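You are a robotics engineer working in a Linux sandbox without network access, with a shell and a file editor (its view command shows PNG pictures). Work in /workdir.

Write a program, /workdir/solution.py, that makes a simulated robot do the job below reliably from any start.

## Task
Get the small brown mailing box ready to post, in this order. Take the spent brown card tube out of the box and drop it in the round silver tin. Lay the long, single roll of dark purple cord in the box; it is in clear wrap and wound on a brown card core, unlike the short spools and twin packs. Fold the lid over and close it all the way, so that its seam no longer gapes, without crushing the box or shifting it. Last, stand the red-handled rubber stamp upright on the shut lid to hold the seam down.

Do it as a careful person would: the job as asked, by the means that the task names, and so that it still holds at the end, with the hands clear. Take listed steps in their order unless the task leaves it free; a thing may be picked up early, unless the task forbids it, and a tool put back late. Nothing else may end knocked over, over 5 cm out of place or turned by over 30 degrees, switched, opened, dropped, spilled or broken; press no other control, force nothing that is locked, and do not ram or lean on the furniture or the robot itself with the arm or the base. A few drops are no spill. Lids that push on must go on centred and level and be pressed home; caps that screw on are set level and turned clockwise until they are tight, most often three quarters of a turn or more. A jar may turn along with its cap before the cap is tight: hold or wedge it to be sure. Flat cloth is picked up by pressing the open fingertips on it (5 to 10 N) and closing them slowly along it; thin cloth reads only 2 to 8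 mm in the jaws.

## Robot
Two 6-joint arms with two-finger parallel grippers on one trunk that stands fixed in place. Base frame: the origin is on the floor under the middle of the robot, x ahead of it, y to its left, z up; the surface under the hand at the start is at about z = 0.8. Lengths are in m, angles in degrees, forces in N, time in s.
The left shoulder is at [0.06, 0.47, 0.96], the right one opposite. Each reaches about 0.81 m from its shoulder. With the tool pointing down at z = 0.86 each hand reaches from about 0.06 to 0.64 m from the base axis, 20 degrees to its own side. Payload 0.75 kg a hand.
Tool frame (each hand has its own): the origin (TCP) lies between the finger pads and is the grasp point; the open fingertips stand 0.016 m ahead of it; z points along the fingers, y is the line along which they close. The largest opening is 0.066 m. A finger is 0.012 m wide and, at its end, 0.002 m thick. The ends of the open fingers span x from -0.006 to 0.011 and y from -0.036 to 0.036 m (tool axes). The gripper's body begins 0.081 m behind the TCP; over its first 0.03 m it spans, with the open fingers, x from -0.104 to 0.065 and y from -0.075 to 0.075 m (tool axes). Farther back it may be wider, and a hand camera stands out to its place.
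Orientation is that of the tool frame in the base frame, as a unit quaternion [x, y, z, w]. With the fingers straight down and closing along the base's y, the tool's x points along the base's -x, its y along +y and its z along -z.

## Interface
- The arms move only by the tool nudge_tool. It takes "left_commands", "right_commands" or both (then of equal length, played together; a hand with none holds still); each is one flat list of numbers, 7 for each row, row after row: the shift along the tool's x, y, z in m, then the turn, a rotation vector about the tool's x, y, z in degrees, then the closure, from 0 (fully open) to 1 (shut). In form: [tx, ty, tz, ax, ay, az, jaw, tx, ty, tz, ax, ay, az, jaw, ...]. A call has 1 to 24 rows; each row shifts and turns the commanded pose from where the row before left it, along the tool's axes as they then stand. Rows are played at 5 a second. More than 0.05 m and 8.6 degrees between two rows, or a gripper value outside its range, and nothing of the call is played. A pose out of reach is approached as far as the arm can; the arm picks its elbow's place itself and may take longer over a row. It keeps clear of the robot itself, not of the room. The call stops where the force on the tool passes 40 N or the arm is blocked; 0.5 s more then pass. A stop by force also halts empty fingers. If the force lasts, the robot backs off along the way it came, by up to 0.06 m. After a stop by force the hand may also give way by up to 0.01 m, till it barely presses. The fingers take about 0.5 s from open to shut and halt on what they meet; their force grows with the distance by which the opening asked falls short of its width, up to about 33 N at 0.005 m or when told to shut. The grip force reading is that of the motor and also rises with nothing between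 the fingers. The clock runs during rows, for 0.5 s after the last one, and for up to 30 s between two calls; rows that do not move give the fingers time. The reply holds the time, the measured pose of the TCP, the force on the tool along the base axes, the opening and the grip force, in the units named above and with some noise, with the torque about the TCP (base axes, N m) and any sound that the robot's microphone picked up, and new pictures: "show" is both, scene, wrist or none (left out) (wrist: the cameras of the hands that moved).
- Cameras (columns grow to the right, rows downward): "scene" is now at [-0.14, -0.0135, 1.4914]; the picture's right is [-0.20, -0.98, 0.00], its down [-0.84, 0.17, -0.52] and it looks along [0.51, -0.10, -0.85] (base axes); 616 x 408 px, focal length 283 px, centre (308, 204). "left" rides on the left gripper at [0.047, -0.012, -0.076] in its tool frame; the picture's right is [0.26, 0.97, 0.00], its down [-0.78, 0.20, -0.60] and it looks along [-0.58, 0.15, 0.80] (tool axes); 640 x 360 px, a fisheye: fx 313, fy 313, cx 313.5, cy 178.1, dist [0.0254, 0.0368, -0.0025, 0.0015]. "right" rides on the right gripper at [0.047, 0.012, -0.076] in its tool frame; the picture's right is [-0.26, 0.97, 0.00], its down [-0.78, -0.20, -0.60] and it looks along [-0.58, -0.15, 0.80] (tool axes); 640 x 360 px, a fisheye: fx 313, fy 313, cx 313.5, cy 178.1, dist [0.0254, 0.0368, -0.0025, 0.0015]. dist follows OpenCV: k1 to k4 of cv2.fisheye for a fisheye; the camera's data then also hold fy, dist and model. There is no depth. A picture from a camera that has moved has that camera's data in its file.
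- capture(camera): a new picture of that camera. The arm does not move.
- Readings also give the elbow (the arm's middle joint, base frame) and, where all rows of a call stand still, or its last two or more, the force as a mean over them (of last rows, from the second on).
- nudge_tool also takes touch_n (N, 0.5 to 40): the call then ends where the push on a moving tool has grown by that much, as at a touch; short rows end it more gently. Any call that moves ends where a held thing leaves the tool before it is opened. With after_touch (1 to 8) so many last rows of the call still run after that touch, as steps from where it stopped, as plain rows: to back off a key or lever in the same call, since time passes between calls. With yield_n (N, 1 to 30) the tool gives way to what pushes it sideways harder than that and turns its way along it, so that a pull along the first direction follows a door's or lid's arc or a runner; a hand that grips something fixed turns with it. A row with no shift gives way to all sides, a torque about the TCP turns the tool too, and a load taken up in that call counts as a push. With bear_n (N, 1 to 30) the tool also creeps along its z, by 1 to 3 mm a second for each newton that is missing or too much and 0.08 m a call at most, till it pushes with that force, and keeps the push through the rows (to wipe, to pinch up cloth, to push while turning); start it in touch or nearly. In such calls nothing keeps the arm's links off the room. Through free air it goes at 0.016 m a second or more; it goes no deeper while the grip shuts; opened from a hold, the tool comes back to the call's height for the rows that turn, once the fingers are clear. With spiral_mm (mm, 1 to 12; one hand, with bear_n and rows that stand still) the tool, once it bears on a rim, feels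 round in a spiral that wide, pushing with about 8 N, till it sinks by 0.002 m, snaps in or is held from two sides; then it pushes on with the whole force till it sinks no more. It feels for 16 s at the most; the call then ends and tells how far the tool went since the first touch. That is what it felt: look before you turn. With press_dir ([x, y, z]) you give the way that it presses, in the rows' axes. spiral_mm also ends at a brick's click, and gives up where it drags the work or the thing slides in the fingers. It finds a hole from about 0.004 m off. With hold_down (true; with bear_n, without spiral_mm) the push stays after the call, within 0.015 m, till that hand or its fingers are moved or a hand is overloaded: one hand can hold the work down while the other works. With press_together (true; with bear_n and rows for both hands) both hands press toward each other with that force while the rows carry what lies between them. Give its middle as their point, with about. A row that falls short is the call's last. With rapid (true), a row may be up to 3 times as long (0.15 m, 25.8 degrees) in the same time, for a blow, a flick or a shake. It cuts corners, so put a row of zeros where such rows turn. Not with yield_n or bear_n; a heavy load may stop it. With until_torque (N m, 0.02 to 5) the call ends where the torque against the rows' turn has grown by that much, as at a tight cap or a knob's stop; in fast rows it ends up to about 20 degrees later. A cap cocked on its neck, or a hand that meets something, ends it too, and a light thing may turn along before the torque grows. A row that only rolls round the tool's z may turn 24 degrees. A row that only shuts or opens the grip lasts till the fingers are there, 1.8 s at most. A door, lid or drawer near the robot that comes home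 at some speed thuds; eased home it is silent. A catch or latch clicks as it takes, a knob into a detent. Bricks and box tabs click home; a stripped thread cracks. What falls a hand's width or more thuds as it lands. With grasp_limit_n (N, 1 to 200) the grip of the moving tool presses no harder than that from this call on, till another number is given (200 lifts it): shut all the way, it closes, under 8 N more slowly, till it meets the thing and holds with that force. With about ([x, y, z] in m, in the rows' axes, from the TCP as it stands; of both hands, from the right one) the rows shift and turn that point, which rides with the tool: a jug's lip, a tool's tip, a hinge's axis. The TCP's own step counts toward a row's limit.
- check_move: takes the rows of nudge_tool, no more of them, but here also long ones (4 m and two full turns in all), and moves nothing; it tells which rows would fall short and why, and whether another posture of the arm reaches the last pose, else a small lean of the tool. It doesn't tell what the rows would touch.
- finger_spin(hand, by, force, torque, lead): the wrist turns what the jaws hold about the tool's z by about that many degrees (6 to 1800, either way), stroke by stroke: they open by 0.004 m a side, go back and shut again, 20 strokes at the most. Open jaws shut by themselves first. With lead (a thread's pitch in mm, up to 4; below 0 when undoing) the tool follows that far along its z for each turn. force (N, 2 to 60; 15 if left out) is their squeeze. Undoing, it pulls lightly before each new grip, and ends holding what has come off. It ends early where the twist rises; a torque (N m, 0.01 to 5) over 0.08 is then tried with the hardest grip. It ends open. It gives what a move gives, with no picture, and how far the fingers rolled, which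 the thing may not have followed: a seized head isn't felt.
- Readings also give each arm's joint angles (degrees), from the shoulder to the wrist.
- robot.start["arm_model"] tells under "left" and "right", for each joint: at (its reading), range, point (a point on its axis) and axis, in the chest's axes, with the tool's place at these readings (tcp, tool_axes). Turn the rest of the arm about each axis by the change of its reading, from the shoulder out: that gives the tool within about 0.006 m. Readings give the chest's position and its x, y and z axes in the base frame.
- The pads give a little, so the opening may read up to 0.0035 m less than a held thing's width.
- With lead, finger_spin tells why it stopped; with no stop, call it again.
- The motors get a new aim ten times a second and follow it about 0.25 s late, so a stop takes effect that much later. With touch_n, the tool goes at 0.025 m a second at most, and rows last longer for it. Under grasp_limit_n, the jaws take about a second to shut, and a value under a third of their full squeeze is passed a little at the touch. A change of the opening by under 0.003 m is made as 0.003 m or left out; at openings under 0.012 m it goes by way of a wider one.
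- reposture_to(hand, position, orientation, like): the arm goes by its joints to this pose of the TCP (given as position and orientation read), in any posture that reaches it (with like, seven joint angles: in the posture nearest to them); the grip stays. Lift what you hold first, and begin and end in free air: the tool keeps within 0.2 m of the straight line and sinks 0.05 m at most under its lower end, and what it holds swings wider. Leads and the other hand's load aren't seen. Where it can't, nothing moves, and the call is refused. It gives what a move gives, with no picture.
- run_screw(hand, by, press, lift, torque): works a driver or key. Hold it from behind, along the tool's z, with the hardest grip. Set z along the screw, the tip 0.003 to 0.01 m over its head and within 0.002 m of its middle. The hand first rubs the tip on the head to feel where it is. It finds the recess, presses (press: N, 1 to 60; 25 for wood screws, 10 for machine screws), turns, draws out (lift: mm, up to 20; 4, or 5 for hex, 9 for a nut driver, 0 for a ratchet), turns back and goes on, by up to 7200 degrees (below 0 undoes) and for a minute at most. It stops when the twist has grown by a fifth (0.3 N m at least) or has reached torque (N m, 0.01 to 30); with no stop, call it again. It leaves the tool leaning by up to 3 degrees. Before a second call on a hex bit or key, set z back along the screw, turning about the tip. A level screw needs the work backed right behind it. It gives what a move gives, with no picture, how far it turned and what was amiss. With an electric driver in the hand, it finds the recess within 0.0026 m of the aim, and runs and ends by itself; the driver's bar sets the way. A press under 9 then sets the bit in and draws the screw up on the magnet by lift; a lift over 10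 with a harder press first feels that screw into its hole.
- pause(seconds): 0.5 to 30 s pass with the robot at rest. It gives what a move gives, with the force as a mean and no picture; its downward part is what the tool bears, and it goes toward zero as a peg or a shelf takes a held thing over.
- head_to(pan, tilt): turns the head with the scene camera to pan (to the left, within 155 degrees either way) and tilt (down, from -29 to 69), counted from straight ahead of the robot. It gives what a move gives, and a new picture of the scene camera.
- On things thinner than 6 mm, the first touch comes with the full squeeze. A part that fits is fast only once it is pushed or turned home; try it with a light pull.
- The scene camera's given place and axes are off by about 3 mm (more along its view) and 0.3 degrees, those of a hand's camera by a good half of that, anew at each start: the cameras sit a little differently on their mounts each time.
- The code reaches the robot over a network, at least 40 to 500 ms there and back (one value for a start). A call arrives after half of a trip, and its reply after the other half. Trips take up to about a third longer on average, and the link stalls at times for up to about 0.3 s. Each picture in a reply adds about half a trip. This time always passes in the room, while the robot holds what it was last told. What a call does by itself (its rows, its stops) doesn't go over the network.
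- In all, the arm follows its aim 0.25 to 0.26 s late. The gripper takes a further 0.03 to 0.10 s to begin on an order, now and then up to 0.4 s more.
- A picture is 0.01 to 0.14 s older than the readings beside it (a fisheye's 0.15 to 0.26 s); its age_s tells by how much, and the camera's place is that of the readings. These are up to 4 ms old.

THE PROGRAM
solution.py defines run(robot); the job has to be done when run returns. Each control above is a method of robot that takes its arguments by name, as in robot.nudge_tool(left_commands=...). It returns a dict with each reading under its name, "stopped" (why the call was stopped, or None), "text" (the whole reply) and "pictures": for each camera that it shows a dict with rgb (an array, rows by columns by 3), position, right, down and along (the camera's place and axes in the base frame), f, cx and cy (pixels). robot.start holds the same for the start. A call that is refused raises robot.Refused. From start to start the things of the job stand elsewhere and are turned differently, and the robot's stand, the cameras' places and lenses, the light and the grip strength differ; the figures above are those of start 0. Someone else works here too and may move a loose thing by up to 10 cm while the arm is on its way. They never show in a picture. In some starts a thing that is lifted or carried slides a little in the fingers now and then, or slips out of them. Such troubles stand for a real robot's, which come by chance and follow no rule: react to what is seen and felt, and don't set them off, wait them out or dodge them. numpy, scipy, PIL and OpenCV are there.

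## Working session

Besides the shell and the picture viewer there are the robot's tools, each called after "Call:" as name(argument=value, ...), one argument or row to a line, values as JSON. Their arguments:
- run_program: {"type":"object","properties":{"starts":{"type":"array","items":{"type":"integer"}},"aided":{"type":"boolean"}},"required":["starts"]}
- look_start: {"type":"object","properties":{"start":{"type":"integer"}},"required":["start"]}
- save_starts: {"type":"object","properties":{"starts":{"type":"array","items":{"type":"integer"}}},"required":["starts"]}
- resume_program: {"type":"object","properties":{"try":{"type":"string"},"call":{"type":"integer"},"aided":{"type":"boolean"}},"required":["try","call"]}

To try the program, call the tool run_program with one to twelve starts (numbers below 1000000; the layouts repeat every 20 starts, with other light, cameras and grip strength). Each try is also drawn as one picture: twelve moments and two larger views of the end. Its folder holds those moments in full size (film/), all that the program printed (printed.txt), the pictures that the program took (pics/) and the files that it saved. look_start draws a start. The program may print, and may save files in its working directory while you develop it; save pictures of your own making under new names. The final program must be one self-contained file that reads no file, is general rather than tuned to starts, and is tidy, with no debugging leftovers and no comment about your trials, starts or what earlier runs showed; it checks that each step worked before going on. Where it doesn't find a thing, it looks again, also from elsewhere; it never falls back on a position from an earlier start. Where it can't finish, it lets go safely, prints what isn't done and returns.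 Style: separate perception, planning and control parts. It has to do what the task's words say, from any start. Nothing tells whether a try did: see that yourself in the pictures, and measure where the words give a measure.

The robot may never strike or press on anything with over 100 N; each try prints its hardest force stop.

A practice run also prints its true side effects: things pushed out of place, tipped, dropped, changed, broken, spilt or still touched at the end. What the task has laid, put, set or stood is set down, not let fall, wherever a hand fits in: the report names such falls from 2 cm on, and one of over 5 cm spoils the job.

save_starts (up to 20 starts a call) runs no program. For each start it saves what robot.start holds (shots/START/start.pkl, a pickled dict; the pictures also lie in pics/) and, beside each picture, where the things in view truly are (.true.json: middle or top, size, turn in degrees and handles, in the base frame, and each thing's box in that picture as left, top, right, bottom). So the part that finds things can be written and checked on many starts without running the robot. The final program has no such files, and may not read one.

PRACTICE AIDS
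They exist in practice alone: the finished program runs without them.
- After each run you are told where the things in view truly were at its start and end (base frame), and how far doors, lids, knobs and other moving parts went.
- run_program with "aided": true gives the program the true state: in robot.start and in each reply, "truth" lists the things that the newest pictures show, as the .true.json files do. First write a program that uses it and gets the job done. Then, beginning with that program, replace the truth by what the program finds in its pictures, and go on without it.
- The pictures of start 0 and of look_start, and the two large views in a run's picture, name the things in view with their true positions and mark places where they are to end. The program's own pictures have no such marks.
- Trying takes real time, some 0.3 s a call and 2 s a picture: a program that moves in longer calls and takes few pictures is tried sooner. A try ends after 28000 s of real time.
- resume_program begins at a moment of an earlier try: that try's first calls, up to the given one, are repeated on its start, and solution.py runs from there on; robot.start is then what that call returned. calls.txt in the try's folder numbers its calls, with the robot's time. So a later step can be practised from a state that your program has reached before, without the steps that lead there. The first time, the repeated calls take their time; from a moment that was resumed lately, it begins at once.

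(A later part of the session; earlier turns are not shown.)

```bash
cd /workdir && cat src/20_see.py src/30_find.py
```

```text
# ======================================================================== perception

BLADE = np.array([[x, y, z] for x, thick, z in ((-0.002, 0.002, 0.017), (0.007, 0.002, 0.017),
                                                (-0.012, 0.022, -0.06), (0.023, 0.022, -0.04)) for y in (0, thick)])
ROOT = cuboid((-0.006, 0.028), (0, 0.023), (-0.08, -0.046))


def finger_points(width):
    """Points all over each convex piece of the two fingers, in the tool frame."""
    return [(edge_points(corners, 5) + [0, width / 2, 0]) * [1, sign, 1]
            for corners in (BLADE, ROOT) for sign in (1, -1)]


def screened(eye, points, blocks):
    """Whether one of the blocks stands between the eye and each point."""
    hidden = np.zeros(len(points), bool)
    for pose, low, high in blocks:
        start, rays = placed(inverse(pose), eye), (points - eye) @ pose[1] + 1e-12
        near, far = (low - start) / rays, (high - start) / rays
        enter, leave = np.minimum(near, far).max(1), np.maximum(near, far).min(1)
        hidden |= (0 < enter) & (enter < leave) & (enter < 0.98)
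    return hidden


class View:
    """A picture, its camera, and the blocks that hide things in it.

    error (a rotation vector and a shift) has to be added to the camera's given pose; spread
    tells how far off each of its numbers may be.
    """

    def __init__(self, picture):
        self.colour = cv2.GaussianBlur(picture["rgb"].astype(np.float32), (0, 0), 0.7)
        self.logs = np.log(self.colour + 8)
        self.axes = Rotation.from_matrix(np.array([picture[k] for k in ("right", "down", "along")]).T).as_matrix()
        self.position = np.array(picture["position"], float)
        self.focal, self.centre = picture["f"], np.array([picture["cx"], picture["cy"]]) - 0.5
        self.fisheye = picture.get("dist")
        self.error, self.spread, self.screens = np.zeros(6), np.zeros(6), []
        self.open = np.zeros(self.logs.shape[:2], np.uint8)
        self.open[3:-3, 3:-3] = 1

    def camera(self, error=None):
        error = self.error if error is None else error
        return self.position + error[3:], rotation(error[:3]) @ self.axes

    def doubts(self, error):
        """What speaks against an error beyond its spread, as residuals."""
        return []

    def project(self, points, error=None):
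        position, axes = self.camera(error)
        local = (points - position) @ axes
        if self.fisheye is None:
            return self.centre + self.focal * local[..., :2] / np.maximum(local[..., 2:], 1e-3)
        radius = np.linalg.norm(local[..., :2], axis=-1, keepdims=True) + 1e-12
        angle = np.arctan2(radius, local[..., 2:])
        bend = 1 + sum(k * np.minimum(angle, 1.5) ** (2 * i + 2) for i, k in enumerate(self.fisheye))
        return self.centre + self.focal * angle * bend * local[..., :2] / radius

    def suited_to(self, thing, others=()):
        """A copy that is no finer than the thing's grain, and in which the others hide what is behind them."""
        view = copy.copy(self)
        view.screens = [block for other in others for block in other.blocks()]
        scale = np.linalg.norm(thing.middle() - self.camera()[0]) / max(self.focal * thing.GRAIN, 1e-9)
        if scale < 1:
            colour, unhidden = (cv2.resize(image.astype(np.float32), None, None, scale, scale, cv2.INTER_AREA)
                                for image in (self.colour, self.open))
            view.colour, view.open = cv2.GaussianBlur(colour, (0, 0), 0.7), np.uint8(unhidden > 0.99)
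            view.logs = np.log(view.colour + 8)
            view.focal, view.centre = self.focal * scale, (self.centre + 0.5) * scale - 0.5
        return view

    def pixels_per_metre(self, point):
        return self.focal / np.linalg.norm(point - self.camera()[0])

    def hull(self, points):
        return cv2.convexHull(np.round(self.project(points)).clip(-5000, 5000).astype(np.int32))

    def hide(self, points, margin):
        """Leave out the part of the picture that a convex body covers."""
        cv2.fillConvexPoly(self.open, self.hull(points), 0)
        cv2.polylines(self.open, [self.hull(points)], True, 0, 2 * margin)

    @staticmethod
    def sample(image, pixels):
        """The image's values at an array of pixel places."""
        count = pixels.size // 2
        rows = np.resize(pixels.astype(np.float32), (count // 256 + 1, 256, 2))
        values = cv2.remap(image, rows, None, cv2.INTER_LINEAR, borderMode=cv2.BORDER_REPLICATE)
        return values.reshape(-1, *image.shape[2:])[:count].reshape(pixels.shape[:-1] + image.shape[2:])

    def sees(self, pixels):
        return self.sample(self.open, pixels) > 0


class HandView(View):
    """A picture of a hand's camera; its error is what has to be added to the six joint readings."""

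    def __init__(self, picture, kinematics, reading, offsets, width):
        super().__init__(picture)
        self.picture, self.kinematics, self.joints = picture, kinematics, kinematics.joints(reading)
        self.mount = chained(inverse(reading), (self.position, self.axes))
        self.error, self.height = offsets.copy(), reading[0][2]
        for points in finger_points(width):
            self.hide(placed(self.tool(), points), 9)

    def tool(self, error=None):
        return self.kinematics.pose(self.joints + (self.error if error is None else error))

    def camera(self, error=None):
        return chained(self.tool(error), self.mount)

    def doubts(self, error):
        """A picture tells the hand's height poorly, while its reading is nearly right."""
        return [(self.tool(error)[0][2] - self.height) / 0.002]

    def from_tool(self):
        """The same picture, with the tool's frame in place of the base frame."""
        view = View(self.picture)
        (view.position, view.axes), view.open = self.mount, self.open
        return view


class Outline:
    """Points along a thing's outline in a view, each tied to two corners of its shape."""

    def __init__(self, view, thing, spacing=3.0):
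        self.thing = thing
        eye, axes = view.camera()
        corners = thing.corners()
        ahead = unit(unit(np.concatenate(corners) - eye).mean(0))
        across = unit(np.cross(ahead, axes[:, 1]))
        frame = np.array([across, np.cross(ahead, across), ahead]).T

        def flatten(points):
            local = (points - eye) @ frame
            return (local[:, :2] / np.maximum(local[:, 2:], 1e-3) * view.focal).astype(np.float32)

        flats = [flatten(points) for points in corners]
        hulls = [cv2.convexHull(flat, returnPoints=False).ravel() for flat in flats]
        pieces, offset = [], 0
        for index, (part, points, hull) in enumerate(zip(thing.PARTS, corners, hulls)):
            a, b = hull, np.roll(hull, -1)
            pixels = view.project(points).clip(-1000, 2000)
            ends = np.r_[0, np.cumsum(np.linalg.norm(pixels[b] - pixels[a], axis=1) + 1e-6)]
            count = int(ends[-1] / spacing) + 3
            places = (np.arange(count) + 0.5) * ends[-1] / count
            edge = np.searchsorted(ends, places) - 1
            a, b, along = a[edge], b[edge], (places - ends[edge]) / np.diff(ends)[edge]
            outward = unit(flats[index][b] - flats[index][a])[:, ::-1] * [1, -1]
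            flat = flatten(points[a] + along[:, None] * (points[b] - points[a])) + 2 * outward
            shown = np.full(count, part.faces is None or thing.pose()[1] @ part.faces @ ahead < -0.25)
            for other in part.hidden_by:
                ring = flats[other][hulls[other]]
                shown &= [cv2.pointPolygonTest(ring, point, False) < 0 for point in flat.tolist()]
            pieces.append((offset + a[shown], offset + b[shown], along[shown, None], np.full(shown.sum(), index)))
            offset += len(points)
        self.first, self.second, self.share, self.parts = map(np.concatenate, zip(*pieces))
        self.tones = np.array([part.tone for part in thing.PARTS], np.float32)[self.parts]
        points = self.points()
        self.pixels, self.clear = view.project(points), ~screened(eye, points, view.screens)
        self.normals = unit(view.project(self.points(slide=0.01)) - self.pixels)[:, ::-1] * [1, -1]

    def points(self, state=None, slide=0.0):
        corners = np.concatenate(self.thing.corners(state))
        return corners[self.first] + (self.share + slide) * (corners[self.second] - corners[self.first])

    def scores(self, view, shifts, gap):
        """The mean fall of the tone across the outline, for each shift of it in the picture."""
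        pixels = self.pixels + shifts[:, None]
        inner, outer = pixels - gap * self.normals, pixels + gap * self.normals
        falls = np.einsum("snc,nc->sn", view.sample(view.logs, inner) - view.sample(view.logs, outer), self.tones)
        return (np.clip(falls, -0.3, 1) * (view.sees(inner) & view.sees(outer) & self.clear)).mean(1)

    def find_edges(self, view, reach):
        """For each point: how far out along its normal the picture has the edge, and how clearly."""
        offsets = np.arange(-reach - 3, reach + 3.01, 0.5)
        pixels = self.pixels[:, None] + offsets[:, None] * self.normals[:, None]
        tone = np.einsum("nkc,nc->nk", view.sample(view.logs, pixels), self.tones)
        shown = view.sees(pixels) & self.clear[:, None]
        falls = ((tone[:, :-6] - tone[:, 6:]) * (shown[:, :-6] & shown[:, 6:]))[:, 3:-3]
        best = (np.sqrt(falls.clip(0)) * np.exp(-0.5 * (offsets[6:-6] / (reach + 1)) ** 2)).argmax(1)
        rows = np.arange(len(best))[:, None]
        colour = view.sample(view.colour, pixels)[rows, best[:, None] + np.arange(2, 11)]
        slopes = np.einsum("nkc,nc->nk", np.diff(colour, axis=1), colour[:, -1] - colour[:, 0]).clip(0) ** 2
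        middle = (slopes * np.arange(-1.75, 2, 0.5)).sum(1) / (slopes.sum(1) + 1e-9)
        return offsets[best + 6] + middle, falls[rows[:, 0], best].clip(0, 1)


def softened(gaps, softness):
    """Residuals whose squares add up to the Cauchy loss, so that stray edges count for little."""
    return np.sign(gaps) * softness * np.sqrt(np.log1p((gaps / softness) ** 2))


class Fit:
    """Moves a thing and a view's camera, each within its spread, till outline and picture agree."""

    def __init__(self, view, thing):
        self.view, self.thing = view, thing
        self.priors = np.r_[view.error, thing.state]

    def adjust(self, outline, targets, weights, softness):
        spreads = np.r_[self.view.spread, self.thing.spread]
        free = spreads > 0

        def unpack(numbers):
            values = self.priors.copy()
            values[free] += numbers * spreads[free]
            return values[:6], values[6:]

        def misfit(numbers):
            error, state = unpack(numbers)
            gaps = ((self.view.project(outline.points(state), error) - targets) * outline.normals).sum(1)
            return np.r_[weights * softened(gaps, softness), numbers, self.view.doubts(error)]

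        now = (np.r_[self.view.error, self.thing.state] - self.priors)[free] / spreads[free]
        self.view.error, self.thing.state = unpack(least_squares(misfit, now, max_nfev=12).x)

    def slide(self, reach):
        """Slide the whole outline, by up to reach at the thing, to where the picture shows it best."""
        outline = Outline(self.view, self.thing, 5.0)
        reach *= self.view.pixels_per_metre(self.thing.middle())
        step = max(1.0, reach / 12)
        shifts = grid(reach, step)
        targets = outline.pixels + shifts[outline.scores(self.view, shifts, 1 + step).argmax()]
        self.adjust(outline, targets, 0.3 * self.view.sees(targets), 10.0)

    def refine(self):
        """Pull the outline to the edges within an ever smaller reach; returns its support."""
        widest = np.clip(0.007 * self.view.pixels_per_metre(self.thing.middle()), 3, 10)
        for reach in np.round(np.geomspace(widest, 2, 5)):
            outline = Outline(self.view, self.thing)
            offsets, clearness = outline.find_edges(self.view, reach)
            weights = 2.5 * clearness * (clearness > 0.15) / np.sqrt(max(clearness.sum(), 20) / 20)
            self.adjust(outline, outline.pixels + offsets[:, None] * outline.normals, weights, reach / 4)
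        return support(self.view, self.thing)


def exposure(view, thing):
    """The share of the outline of the thing's first part that nothing hides."""
    outline = Outline(view, thing)
    return np.mean((view.sees(outline.pixels) & outline.clear)[outline.parts == 0])


def support(view, thing):
    """The share of the visible outline that has an edge, with no part outweighing the others."""
    outline = Outline(view, thing)
    shown = view.sees(outline.pixels) & outline.clear
    slack = np.clip(0.0008 * view.pixels_per_metre(thing.middle()), 1.5, 3)
    offsets, clearness = outline.find_edges(view, int(slack) + 1)
    counts = np.bincount(outline.parts)[outline.parts]
    weights = np.minimum(1, 0.25 * len(counts) / counts)
    met = (clearness > 0.25) & (abs(offsets) < slack) & shown
    return weights @ met / max(weights @ shown, 0.35 * weights.sum())


# How sure the sighting is (from 0 to 1), the thing as seen, and the view's error that goes with it.
Sighting = namedtuple("Sighting", "rating thing error")


def likeness(view, thing):
    """How well, from 0 to 1, the thing's hues show within its outline and stay within it."""
    if not thing.HUES:
        return 1.0
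    outside = np.ones_like(view.open)
    cv2.fillConvexPoly(outside, view.hull(np.concatenate(thing.corners())), 0)
    gaps = cv2.distanceTransform(outside, cv2.DIST_L2, 3) / view.pixels_per_metre(thing.middle())
    inner, outer = (view.logs[zone & (view.open > 0)] for zone in (gaps < 0.001, (0.003 < gaps) & (gaps < 0.022)))
    if min(len(inner), len(outer)) < 10:
        return 0.0
    around = np.median(outer[outer.sum(1) >= np.median(outer.sum(1))], axis=0)
    inner, outer = (((logs - around) @ np.transpose(thing.HUES)).min(1).clip(0, 1) for logs in (inner, outer))
    kept, spilt = (inner > 0.75).sum(), (outer > 0.75).sum()
    return np.percentile(inner, 85) * kept / (kept + 2 * spilt + 1)


def likely_poses(view, bench, thing, places, stances):
    """Yield the thing in distinct poses, on the places and in the stances, the best scoring first."""
    eye, axes = view.camera()
    places = places[(unit(places - eye) @ axes[:, 2] > 0.5) & view.sees(view.project(places + 0.015 * UP))]
    size = 0.22 * (eye[2] - TABLE)
    cells = np.unique(np.round(places / [size, size, 0.01]), axis=0, return_inverse=True)[1].ravel()
    rated = []
    for group in (places[cells == cell] for cell in np.unique(cells)):
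        middle = group.mean(0)
        step = thing.STEP * view.pixels_per_metre(middle)
        for height, axes in stances:
            trial = thing.at(middle + height * UP, axes)
            shifts = view.project(trial.middle() + group - middle) - view.project(trial.middle())
            scores = Outline(view, trial, 2 * step).scores(view, shifts, 0.7 + 0.8 * step)
            rated.append((scores.max(), trial.at(group[scores.argmax()] + height * UP, axes)))
    best = []
    for _, trial in sorted(rated, key=lambda rating: -rating[0]):
        if bench.admits(trial) and all(np.linalg.norm(trial.middle() - other.middle()) > 0.015
                                       or abs(trial.axes[:, 2] @ other.axes[:, 2]) < 0.93 for other in best):
            best.append(trial)
            yield trial


def best_sighting(sightings):
    return max(sightings, key=lambda sighting: sighting.rating, default=Sighting(0.0, None, None))


def find(view, bench, kind, centre, reach):
    """Search the view for a thing of that kind up to reach from centre."""
    thing = bench.get(kind) or kind(centre)
    view = view.suited_to(thing, bench.others(kind))
    places = np.insert(grid(reach, kind.STEP) + centre[:2], 2, TABLE, axis=1)
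    places = places[(WORK_AREA[0] < places[:, :2]).all(1) & (places[:, :2] < WORK_AREA[1]).all(1)]
    places[:, 2] = bench.floor(places, kind)
    by_walls = places[bench.wall_gaps(places) < 0.035]
    trials = [(trial, perched) for perched, options in enumerate(((places, kind.STANCES), (by_walls, kind.PERCHES)))
              for trial in itertools.islice(likely_poses(view, bench, thing, *options), 7)]
    settled = kind in bench and not issubclass(kind, Portable)
    if settled:
        trials.append((thing.at(*thing.pose()), False))
    error, sightings = view.error, []
    for trial, perched in trials:
        view.error, trial.spread = error, np.array(kind.SPREAD)
        trial.spread[2:5] += perched * np.array([0.002, 4, 4])
        rating = Fit(view, trial).refine() * likeness(view, trial) * bench.admits(trial)
        rating *= min(1, 0.2 + 1.3 * exposure(view, trial))
        x, y, z = trial.middle()
        away = np.hypot(x - centre[0], y - centre[1])
        surprise = (0.3 * away + settled * min(8 * away, 0.07) + 4 * max(0, x - STOCK_LINE)
                    + 0.05 * abs(trial.axes[2, 2] - thing.axes[2, 2]) + perched * 3 * (z - TABLE - 0.01))
        sightings.append(Sighting(rating - surprise, trial, view.error))
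    return best_sighting(sightings)


def align(view, bench, kind, reach, rolls=(0,)):
    """Find the hand's error from a thing that is taken to be in its place.

    The thing may seem to lie up to reach off, and the hand may be rolled by any of rolls.
    """
    view = view.suited_to(bench[kind], bench.others(kind))
    error, sightings = view.error, []
    for roll in rolls:
        view.error, trial = error, copy.deepcopy(bench[kind])
        trial.spread = np.array([0.001, 0.001, 0, 0, 0, 1, 8])[:len(trial.state)]
        fit = Fit(view, trial)
        view.error = error + np.eye(6)[5] * roll
        fit.slide(reach)
        sightings.append(Sighting(fit.refine(), trial, view.error))
    return best_sighting(sightings)


def find_in_hand(view, load):
    """Fit the load, whose pose is given in the tool frame, to its hand's view."""
    view, sightings = view.from_tool().suited_to(load), []
    for pitch, shift in itertools.product(load.PITCHES, (0, -0.015, 0.015)):
        trial = load.at(*chained((np.array([shift, 0, 0]), rotation([0, pitch, 0])), load.pose()))
        trial.spread = np.array([0.008, 0.002, 0.004, 2, 1 + max(load.PITCHES) / 7, 4])
        fit = Fit(view, trial)
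        fit.slide(0.006)
        rating = fit.refine() * likeness(view, trial)
        surprise = degrees_between(trial.pose()[1], load.pose()[1]) / 300
        sightings.append(Sighting(rating - surprise - 4 * np.linalg.norm(trial.middle() - load.middle()), trial, None))
    return best_sighting(sightings)
```

```bash
cd /workdir && cat src/40_plan.py src/50_control.py
```

```text
# ======================================================================== planning

HOVER = 0.04          # how far back from a grasp the hand takes its last look
HEADROOM = 0.026      # how far over a rim a load hangs before it is lowered
TIP = np.array([0.003, 0.0, 0.018])
EYE, GAZE = np.array([0.047, 0.0, -0.076]), np.array([-0.434, 0.0, 0.901])
BODY = np.concatenate([edge_points(cuboid((-0.028, 0.028), (-0.075, 0.075), (-0.111, -0.081)), 9),
                       edge_points(cuboid((-0.104, 0), (-0.028, 0.028), (-0.111, -0.081)), 6),
                       edge_points(cuboid((0.028, 0.065), (-0.034, 0.034), (-0.111, -0.07)), 4),
                       lathe([(0.045, -z) for z in np.arange(0.12, 0.26, 0.02)], 12)])

# The attitudes of the tool that are tried, and what each costs for leaning oddly.
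ANGLES = cuboid(range(-180, 180, 15), range(-54, 67, 8), range(-24, 25, 8))
ATTITUDES = np.array([attitude(*angles) for angles in ANGLES])
ODDNESS = abs(ANGLES[:, 1] - 18) / 16 + abs(ANGLES[:, 2]) / 7

# Where a thing is to go: the spot under its middle, the ways that its z may point (None for any),
# the shifts from there at which it may be let go, the rim to pass over, the thing that the spot is in or on,
# and the way out from there for each metre of height.
Goal = namedtuple("Goal", "spot ways shifts rim landmark exit", defaults=(UP,))
Transfer = namedtuple("Transfer", "cost arm grasp release goal")


class Kinematics:
    """An arm as waist, shoulder, elbow and a wrist whose three axes meet."""

    FLANGE = np.array([[0.0, 0.0, 1.0], [0.0, 1.0, 0.0], [-1.0, 0.0, 0.0]])
    LOW, HIGH = np.array([-150, -150, 28, -120, 12, -160]), np.array([150, -14, 150, 120, 118, 160])

    def __init__(self, start, side):
        model = start["arm_model"][side]
        shoulder, elbow, wrist = np.array(model["point"])[[1, 3, 5]]
        self.shoulder = shoulder + start["chest position"]
        self.upper, self.fore = np.linalg.norm(elbow - shoulder), np.linalg.norm(wrist - elbow)
        self.hand = np.linalg.norm(model["tcp"] - wrist)

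    def joints(self, pose):
        """The joint angles for a pose, or for arrays of positions and axes."""
        a, b = self.upper, self.fore
        x, y, z = (pose[0] - self.hand * pose[1][..., 2] - self.shoulder).T
        far = np.sqrt(x * x + y * y + z * z).clip(0.05, a + b - 0.001)
        waist = np.arctan2(y, x)
        rise = np.arctan2(z, np.hypot(x, y)) + np.arccos((a * a + far * far - b * b) / (2 * a * far))
        bend = np.arccos((far * far - a * a - b * b) / (2 * a * b))
        fore = Rotation.from_euler("ZY", np.transpose([waist, bend - rise])).inv().as_matrix()
        wrist = np.moveaxis(fore @ pose[1] @ self.FLANGE.T, (-2, -1), (0, 1))
        return np.degrees([waist, -rise, bend, np.arctan2(wrist[1, 0], -wrist[2, 0]),
                           np.arccos(wrist[0, 0].clip(-1, 1)), np.arctan2(wrist[0, 1], wrist[0, 2])]).T

    def pose(self, joints):
        upper = turn("ZY", joints[:2])
        fore = upper @ rotation([0, joints[2], 0])
        axes = fore @ turn("XYX", joints[3:]) @ self.FLANGE
        return self.shoulder + self.upper * upper[:, 0] + self.fore * fore[:, 0] + self.hand * axes[:, 2], axes

    def strain(self, *poses):
        """What the worst of the poses costs for a twisted wrist and for joints near the end of their range."""
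        joints = np.array([self.joints(pose) for pose in poses])
        room = np.minimum(joints - self.LOW, self.HIGH - joints).min(-1)
        cost = 0.7 * (12 - room).clip(0) + abs(joints[..., 3]) / 40 + abs(joints[..., 5]) / 45
        return np.where(room < 0, np.inf, cost).max(0)

    def lifted(self, pose, heights):
        """The pose raised by each of the heights, as far as the joints' ranges allow."""
        joints = self.joints((pose[0] + np.outer(heights, UP), np.array([pose[1]] * len(heights))))
        joints = joints.clip(np.minimum(self.LOW, joints[0]), np.maximum(self.HIGH, joints[0]))
        return [self.pose(row) for row in joints]

    def sweep(self, start, end, step):
        """Poses on the way that the joints take from start to end, each kept in its range."""
        first, last = self.joints(start), self.joints(end).clip(self.LOW, self.HIGH)
        count = max(len(between(start, end, step, 500 * step)), int(abs(last - first).max() / (500 * step)))
        return [self.pose(joints) for joints in np.linspace(first, last, count + 1)[1:]]


def hand_points(width, load=None):
    """Points all over the hand and over its load, in the tool frame."""
    blocks = load.blocks() if load else []
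    return np.concatenate([*finger_points(width), BODY]
                          + [placed(pose, edge_points(cuboid(*zip(low, high)), 5)) for pose, low, high in blocks])


class Room:
    """How far each place over the bench is from the nearest of some blocks, up to FAR."""

    CELL, UNIT, FAR = 0.002, 0.0002, 0.035
    CORNER, LAST = np.array([0.1, -0.64, TABLE - 0.01]), np.array([290, 640, 135])

    def __init__(self, blocks):
        self.gaps = np.full(self.LAST + 1, self.FAR / self.UNIT, np.uint8)
        for (position, axes), low, high in blocks:
            corners = placed((position, axes), cuboid(*zip(low, high)))
            span = tuple(map(slice, self.cells(corners.min(0) - self.FAR), self.cells(corners.max(0) + self.FAR) + 1))
            lines = [first + self.CELL * cells for first, cells in zip(self.CORNER - position, np.ogrid[span])]
            squares = 0
            for axis, least, most in zip(axes.T, low, high):
                along = sum(np.float32(line * share) for line, share in zip(lines, axis) if abs(share) > 1e-4)
                squares = squares + np.maximum(least - along, along - most).clip(0) ** 2
            self.gaps[span] = np.minimum(self.gaps[span], np.sqrt(squares) / self.UNIT)

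    def cells(self, points):
        return np.rint((points - self.CORNER) / self.CELL).astype(int).clip(0, self.LAST)

    def clearance(self, pose, points):
        """The least distance of the tool's points from the blocks."""
        return self.gaps[tuple(self.cells(placed(pose, points)).T)].min() * self.UNIT

    def risk(self, poses, points, margin=0.011):
        """What it costs that the tool comes nearer to the blocks than the margin."""
        gap = np.inf
        for pose in poses:
            gap = min(gap, self.clearance(pose, points))
            if gap < 0.001:
                return np.inf
        return 16 * max(0, 1 - gap / margin) ** 1.5


def ranked(costs, surcharge, bound, count=1):
    """The cheapest options under the bound as (total cost, index); the slow surcharge is asked sparingly."""
    best = []
    for index in np.argsort(costs):
        if costs[index] >= (best[-1][0] if len(best) == count else bound):
            break
        total = costs[index] + surcharge(index)
        if total < bound:
            best = sorted(best + [(total, index)])[:count]
    return best


def route(kinematics, start, goal, points, room, step, margin=0.025):
    """The way to the goal that rises no more than it takes to keep the margin, as far as that can be kept."""
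    ends = [(pose[0], room.clearance(pose, points) - 0.003) for pose in (start, goal)]

    def shortfall(pose):
        wanted = min(margin, *(gap + 0.3 * np.linalg.norm(pose[0] - position) for position, gap in ends))
        return max(0, wanted - room.clearance(pose, points))

    way = [start] + kinematics.sweep(start, goal, 0.006)
    if any(map(shortfall, way)):
        lifts = np.arange(0, 0.24, 0.006)
        columns = [kinematics.lifted(pose, lifts) for pose in way]
        costs = np.array([[shortfall(pose) for pose in column] for column in columns]) * 5000 + 25 * lifts + 1
        way = [columns[station][level] for station, level in cheapest_profile(costs)]
    return thinned(way + [goal], step, 7)


def cheapest_profile(costs):
    """The cells (station, level) of the cheapest walk through all stations that begins and ends on level 0."""
    levels = np.arange(costs.shape[1])
    totals, entries = np.where(levels == 0, 0.0, np.inf), []
    for column in costs:
        sums = np.cumsum(column)
        options = totals[:, None] + abs(sums - sums[:, None]) + column[np.minimum.outer(levels, levels)]
        totals = options.min(0)
        entries.append(options.argmin(0))
    cells, level = [], 0
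    for station in reversed(range(len(costs))):
        entry = entries[station][level]
        cells += [(station, passed) for passed in np.linspace(level, entry, abs(entry - level) + 1, dtype=int)]
        level = entry
    return cells[::-1]


def viewpoint(arm, bench, point, tool, distance):
    """A pose, with axes near the given ones, whose camera looks at the point from that far; or None."""
    tools = np.concatenate([[tool], ATTITUDES[(ANGLES[:, 2] == 0) & (ANGLES[:, 1] > -20)]])
    positions = point - tools @ (EYE + distance * GAZE)
    turns = np.degrees(Rotation.from_matrix(tools @ tool.T).magnitude())
    flatness = np.degrees(np.arccos(-(tools @ GAZE)[:, 2]))
    costs = arm.kinematics.strain((positions, tools)) + turns / 10 + (flatness - 46).clip(0) / 4
    points, room = hand_points(arm.OPEN, arm.load), Room(bench.blocks(type(arm.load)))
    screens = bench[Box].blocks() if Box in bench else []

    def surcharge(index):
        pose = positions[index], tools[index]
        return room.risk([pose], points, 0.03) + 15 * screened(placed(pose, EYE), point[None], screens)[0]

    return next(((positions[index], tools[index]) for _, index in ranked(costs, surcharge, 50)), None)


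def heading(tool):
    """The yaw of the tool's attitude."""
    return bearing(-tool[:, 0])


def lowest_tip(tools, width):
    """How far the lower fingertip is above the TCP."""
    return (tools[..., 2, :] @ cuboid((-0.002, 0.007), (-width / 2, width / 2), [0.017]).T).min(-1)


def backed(pose, distance):
    return moved(pose, -distance * pose[1][..., 2])


def in_hand(grasp, thing):
    """The thing in the tool frame, as the closing fingers will centre and turn it."""
    position, axes = chained(inverse(grasp), thing.pose())
    handle = placed((position, axes), thing.handle()) * [1, 0, 1]
    axes = swing(axes[:, 2], unit(axes[:, 2] * [1, 0, 1])) @ axes
    return thing.at(handle - axes @ thing.handle(), axes)


def plan_grasps(arm, bench, room, thing, count):
    """The cheapest poses in which to close the fingers on the thing, as (cost, pose)."""
    axis, handle = thing.pose()[1][:, 2], placed(thing.pose(), thing.handle())
    tools = turn("Z", [bearing(axis) * (abs(axis[2]) < 0.9)]) @ ATTITUDES
    square = abs(tools[:, :, 1] @ axis) < np.sin(np.radians(thing.SKEW))
    tools, oddness = (np.repeat(values[square], len(thing.GRIPS), 0) for values in (tools, ODDNESS))
    along, beside, short = np.resize(thing.GRIPS, (len(tools), 3)).T[..., None]
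    poses = handle + along * axis + beside * tools[:, :, 1] - short * tools[:, :, 2], tools
    costs = (oddness + (250 * abs(along) + 550 * abs(beside) + 250 * short).ravel()
             + arm.kinematics.strain(poses, backed(poses, HOVER), moved(poses, 0.05 * UP)))
    opening = bench.opening(thing)
    costs[poses[0][:, 2] + lowest_tip(tools, opening) < bench.floor(handle, type(thing)) + 0.001] = np.inf
    points, between_tips = hand_points(opening), cuboid((-0.002, 0.007), np.arange(-0.5, 0.5, 0.04) * opening, [0.017])

    def surcharge(index):
        pose = poses[0][index], tools[index]
        if room.clearance(pose, between_tips) < 0.001:
            return np.inf
        return room.risk([pose, backed(pose, HOVER / 2), backed(pose, HOVER), moved(pose, 0.03 * UP)], points)

    return [(cost, (poses[0][index], tools[index])) for cost, index in ranked(costs, surcharge, 30, count)]


def over_rim(release, load, goal):
    """The pose over the release in which the load hangs clear of the goal's rim."""
    bottom = placed(release, np.concatenate(load.corners()))[:, 2].min()
    return moved(release, goal.exit * (goal.rim + HEADROOM - bottom))


def plan_release(arm, room, load, goal, width, near=None):
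    """The cheapest pose, if possible with axes near the given ones, in which to let go of the load."""
    tools, costs = ATTITUDES, ODDNESS
    if near is not None:
        tools = np.concatenate([[near], tools])
        costs = np.r_[0, costs] / 2 + np.degrees(Rotation.from_matrix(tools @ near.T).magnitude()) / 5
    if goal.ways is not None:
        axes = tools @ load.pose()[1][:, 2]
        wanted = goal.ways[(axes @ goal.ways.T).argmax(1)]
        close = (axes * wanted).sum(1) > np.cos(np.radians(10))
        tools, costs = (swing(axes, wanted) @ tools)[close], costs[close]
    corners = tools @ np.concatenate(load.corners()).T
    bottoms = np.minimum(corners[:, 2].min(1), lowest_tip(tools, width) - 0.001)
    positions = goal.spot - np.c_[(corners.min(2) + corners.max(2))[:, :2] / 2, bottoms]
    positions = np.concatenate([positions + shift for shift in goal.shifts])
    tools = np.concatenate([tools] * len(goal.shifts))
    rise = goal.exit * (goal.rim + HEADROOM - goal.spot[2])
    costs = (np.concatenate([costs + shift @ shift / 0.012 ** 2 for shift in goal.shifts])
             + arm.kinematics.strain((positions, tools), (positions + rise, tools)))
    points = hand_points(width + load.SLACK)

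    def surcharge(index):
        return room.risk([(positions[index] + rise * share, tools[index]) for share in (0, 0.3, 0.6, 1)], points)

    return next(((cost, (positions[index], tools[index])) for cost, index in ranked(costs, surcharge, 30)),
                (np.inf, None))


def plan_holds(arms, bench, room, thing):
    """The cheapest grasps of all arms, as (cost, arm, pose)."""
    holds = [(cost, arm, grasp) for arm in arms for cost, grasp in plan_grasps(arm, bench, room, thing, 60)]
    return sorted(holds, key=lambda hold: hold[0])


def plan_transfer(holds, room, thing, goal):
    """The cheapest way to take the thing to the goal by one of the holds."""
    best = Transfer(np.inf, None, None, None, goal)
    for cost, arm, grasp in holds:
        if cost < best.cost:
            extra, release = plan_release(arm, room, in_hand(grasp, thing), goal, thing.WIDTH)
            if cost + extra < best.cost:
                best = Transfer(cost + extra, arm, grasp, release, goal)
    return best


def free_spots(bench, kind, near):
    """Bare spots on the bench, apart from each other, the nearest to a point first."""
    spots = np.insert(grid(0.3, 0.02) + [0.3, near[1]], 2, TABLE, axis=1)
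    taken = np.concatenate([edge_points(corners, 8) for thing in bench.others(kind) for corners in thing.corners()])
    chosen = []
    for spot in sorted(spots[abs(spots[:, 0] - 0.34) < 0.09], key=lambda spot: np.linalg.norm(spot - near)):
        if (all(np.linalg.norm(spot - other) > 0.09 for other in chosen)
                and np.linalg.norm((taken - spot)[:, :2], axis=1).min() > 0.07):
            chosen.append(spot)
            yield spot


def on_bench(spot, ways):
    return Goal(spot, ways, np.zeros((1, 3)), TABLE, None)


def plan_lift(arms, bench, thing, goal):
    """The transfer that only lifts a thing that lies at its goal, so that it can be set down again."""
    holds = plan_holds(arms, bench, Room(bench.blocks(type(thing))), thing)
    cost, arm, grasp = holds[0] if holds else (np.inf, None, None)
    return Transfer(cost, arm, grasp, grasp, goal)


def plan_move(arms, bench, thing, goal):
    """The transfer to the goal or, if that is awkward, to a stop on the bench from which it is easier."""
    room = Room(bench.blocks(type(thing)))
    holds = plan_holds(arms, bench, room, thing)
    best = plan_transfer(holds, room, thing, goal)
    bound = best.cost - 6
    for spot in itertools.islice(free_spots(bench, type(thing), thing.middle()), 4):
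        for height, axes in thing.stops():
            if holds and bound > max(12, holds[0][0] + 2):
                first = plan_transfer(holds, room, thing, on_bench(spot, axes[None, :, 2]))
                if first.cost < bound:
                    stopped = thing.at(spot + height * UP, axes)
                    onward = plan_transfer(plan_holds(arms, bench, room, stopped), room, stopped, goal)
                    if onward.cost < bound:
                        best, bound = first, max(first.cost, onward.cost)
    return best


def likely_pushes(bench, thing):
    """Spots behind the thing, each with the shift of a fingertip that takes it into the open; the best first."""
    balls, pushes = thing.balls(), []
    handy = bench[Box].middle()[0] + 0.02 if bench[Box].inset(balls).min() > 0 else 0.36
    tightest = min(bench.wall_gaps(balls).min(), thing.BALL) - 0.003

    def openness(points):
        gaps = bench.wall_gaps(points).clip(0, 0.035) - 0.1 * abs(points[..., 0] - handy)
        return np.mean(gaps.mean(-1) + gaps.max(-1))

    for way in lathe([(1, 0)], 24):
        tips = balls.mean(0) - np.outer(np.arange(0.004, 0.08, 0.001), way)
        spans = np.linalg.norm((balls - tips[:, None])[..., :2], axis=2) - thing.BALL
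        tips[:, 2] = balls[spans.argmin(1), 2] + 0.4 * thing.BALL
        last = np.argmax((spans.min(1) > 0.02) | (bench.wall_gaps(tips) < 0.0025))
        leeway = spans[last].min()
        stages = balls + np.multiply.outer([0.008, 0.018, 0.028], way)[:, None]
        if bench.wall_gaps(stages).min() > tightest:
            gain = openness(stages) - openness(balls)
            pushes.append((gain * max(leeway + 0.005, 0.0001), tips[last], way * (leeway + 0.028)))
    return [push[1:] for push in sorted(pushes, key=lambda push: -push[0])[:6]]


def plan_nudge(arms, bench, thing):
    """An arm, the pose in which its shut fingertips stand behind the thing, and their shift; or None."""
    room, points, options = Room(bench.blocks(type(thing))), hand_points(0), []
    points = points[points[:, 2] < 0.005]
    for rank, (tip, shift) in enumerate(likely_pushes(bench, thing)):
        poses = tip - ATTITUDES @ TIP, ATTITUDES

        def surcharge(index):
            pose = poses[0][index] + 0.003 * unit(shift), ATTITUDES[index]      # the fingers may brush the wall
            return room.risk([pose, backed(pose, HOVER / 2), backed(pose, HOVER), moved(pose, shift)], points)

        for arm in arms:
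            costs = (3 * rank + ODDNESS / 2 + 3 * abs(ATTITUDES[:, :, 0] @ unit(shift))
                     + arm.kinematics.strain(poses, backed(poses, HOVER)))
            options += [(cost, (arm, (poses[0][index], ATTITUDES[index]), shift))
                        for cost, index in ranked(costs, surcharge, 40)]
    return min(options, key=lambda option: option[0], default=(0, None))[1]


def plan_fold(arms, bench):
    """An arm, and the poses in which its shut fingertips push the lid over and ease it home."""
    box = bench[Box]
    angles = np.r_[np.arange(box.angle + 20, 12, -5), np.arange(10, -1, -0.6)]
    radii = np.interp(angles, (0, 90), (0.0855, 0.088))      # the fingertip rolls on the lid
    tips = np.array([placed(box.opened(angle).lid(), [radius, 0, 0.001]) for angle, radius in zip(angles, radii)])
    level = ANGLES[:, 2] == 0
    tools, points = ATTITUDES[level], hand_points(0)
    points = points[points[:, 2] < -0.035]
    stages = [(tip, Room(bench.blocks(Box) + box.opened(min(angle, box.angle)).blocks()))
              for tip, angle in zip(tips[::3], angles[::3])]

    def surcharge(index):
        tool = tools[index]
        return max(room.risk([(tip - tool @ TIP, tool)], points, 0.015) for tip, room in stages)

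    options = []
    for arm in arms:
        costs = ODDNESS[level] + arm.kinematics.strain(*((tip - tools @ TIP, tools) for tip, _ in stages))
        options += [(cost, arm, tools[index]) for cost, index in ranked(costs, surcharge, 30)]
    if not options:
        return None, []
    _, arm, tool = min(options, key=lambda option: option[0])
    return arm, [(tip - tool @ TIP, tool) for tip in tips]


# ======================================================================== control


class Slipped(Exception):
    """The load has left the fingers."""


class Arm:
    """One arm, moved by the true pose of its tool; load is what it holds, in the tool frame.

    Each joint has to be led by its PLAY in the way that it moves; sag is what it falls short by
    beyond that, and offsets are what the pictures show its reading to be off by.
    """

    PLAY = np.array([0.15, 0.4, 0.48, 0.22, 0.25, 0.2])
    OPEN = 0.066

    def __init__(self, robot, side):
        self.robot, self.side, self.reply, self.load = robot, side, robot.start, None
        self.kinematics = Kinematics(robot.start, side)
        self.offsets, self.sag, self.way = np.zeros(6), np.zeros(6), np.zeros(6)
        self.aim = self.kinematics.joints(self.reading())
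        self.jaw = float(np.clip(1 - self.width() / self.OPEN, 0, 1))
        self.home = np.array([0.22, np.copysign(0.45, self.kinematics.shoulder[1]), 1.05]), attitude(0)

    def width(self):
        return self.reply[f"{self.side}_width"]

    def reading(self):
        return (np.array(self.reply[f"{self.side}_position"]),
                Rotation.from_quat(self.reply[f"{self.side}_orientation"]).as_matrix())

    def joints(self):
        return self.kinematics.joints(self.reading()) + self.offsets

    def pose(self):
        return self.kinematics.pose(self.joints())

    def placed_load(self):
        """The load in the base frame."""
        return self.load.at(*chained(self.pose(), self.load.pose()))

    def holds(self, thing):
        return thing.WIDTHS[0] < self.width() < thing.WIDTHS[1]

    def lead(self, pose):
        """How far the aim has to be ahead of the joints; the shoulder's load and friction grow with the reach."""
        reach = np.linalg.norm((backed(pose, self.kinematics.hand)[0] - self.kinematics.shoulder)[:2])
        return self.sag + self.PLAY * self.way + np.eye(6)[1] * (0.9 - reach * (3.2 - 1.6 * self.way[1]))

    def play(self, rows, **options):
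        """Play one call; returns whether it ran to its end."""
        commands = {f"{self.side}_commands": np.ravel([[*row, self.jaw] for row in rows]).astype(float).tolist()}
        self.reply = self.robot.nudge_tool(**commands, **{"show": "none", **options})
        stopped = self.reply["stopped"]
        if stopped or "bear_n" in options:      # the robot has shifted the aim itself
            self.aim, self.sag = self.kinematics.joints(self.reading()), np.zeros(6)
        if "bear_n" in options and not stopped:
            self.way = np.clip((self.kinematics.joints(moved(self.pose(), -0.005 * UP)) - self.joints()) / 0.15, -1, 1)
            self.aim = self.aim + self.lead(self.pose())
        if self.load and stopped:
            self.reply = self.robot.pause(seconds=1.0)
        if self.load and not self.holds(self.load):
            raise Slipped
        return not stopped

    def wait(self, rows=1, **options):
        return self.play(np.zeros((rows, 6)), **options)

    def follow(self, poses, free=True):
        """Go through the poses, a row each; returns whether nothing stopped it.

        At the end of a move through free air the arm learns its sag.
        """
        joints, aim, rows = self.joints(), self.kinematics.pose(self.aim), []
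        for pose in poses:
            goal = self.kinematics.joints(pose)
            self.way = np.clip(self.way + (goal - joints) / 0.15, -1, 1)
            joints, self.aim = goal, goal - self.offsets + self.lead(pose)
            for position, axes in between(aim, self.kinematics.pose(self.aim), 0.049, 8.4):
                rows.append([*(position - aim[0]) @ aim[1], *rotation_vector(aim[1].T @ axes)])
                aim = position, axes
        if not all(self.play(rows[first:first + 24]) for first in range(0, len(rows), 24)):
            return False
        if free:
            self.sag = np.clip(self.sag + 0.7 * (joints - self.joints()), -2, 2)
        return True

    def go(self, pose, step=0.008, free=True):
        return self.follow(between(self.pose(), pose, step, 4), free)

    def distance(self, pose):
        return np.linalg.norm(self.pose()[0] - pose[0])

    def settle(self, pose, tolerance=0.002):
        """Go to the pose, and make up for what the soft joints fall short by; give up if something is in the way."""
        sag = self.sag
        for _ in range(3):
            if self.distance(pose) < tolerance:
                break
            if not self.go(pose, 0.006) or self.distance(pose) > 0.009:
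                self.sag = sag
                return False
        return True

    def feel_floor(self, floor):
        """Sink till a fingertip touches the floor, and correct the offsets by that; returns whether it did."""
        def gap():
            return self.pose()[0][2] + lowest_tip(self.pose()[1], self.width()) - floor

        self.bear_down(gap() + 0.012, 3)
        if gap() > 0.011:
            return False
        self.offsets = self.offsets + self.kinematics.joints(moved(self.pose(), -gap() * UP)) - self.joints()
        return True

    def rise(self, height, way=UP):
        return self.follow(self.kinematics.sweep(self.pose(), moved(self.pose(), height * way), 0.008))

    def bear_down(self, depth, force):
        """Sink by feel, by the depth and a little more at most, and press with the force."""
        self.wait(min(int(depth / 0.0032) + 4, 24), bear_n=force, press_dir=(-self.pose()[1][2]).tolist())

    def push(self, shift):
        """Move slowly by the shift, with a fingertip against something."""
        self.go(moved(self.pose(), shift), 0.003, free=False)

    def grip(self, width, force=15.0):
        jaw = float(np.clip(1 - width / self.OPEN, 0, 1))
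        if jaw != self.jaw:
            self.jaw = jaw
            self.wait(2, grasp_limit_n=force)

    def span(self):
        """How wide the load may be between the fingers once it rests."""
        return max(self.width(), self.load.WIDTH)

    def let_go(self):
        width, self.load = self.span() + self.load.SLACK, None
        self.grip(width)

    def look(self, spread):
        """The view of the hand's camera, in which the joints' offsets may be off by the spread."""
        self.wait(show="wrist")
        picture = self.reply["pictures"][self.side]
        view = HandView(picture, self.kinematics, self.reading(), self.offsets, self.width())
        view.spread = spread
        return view
```

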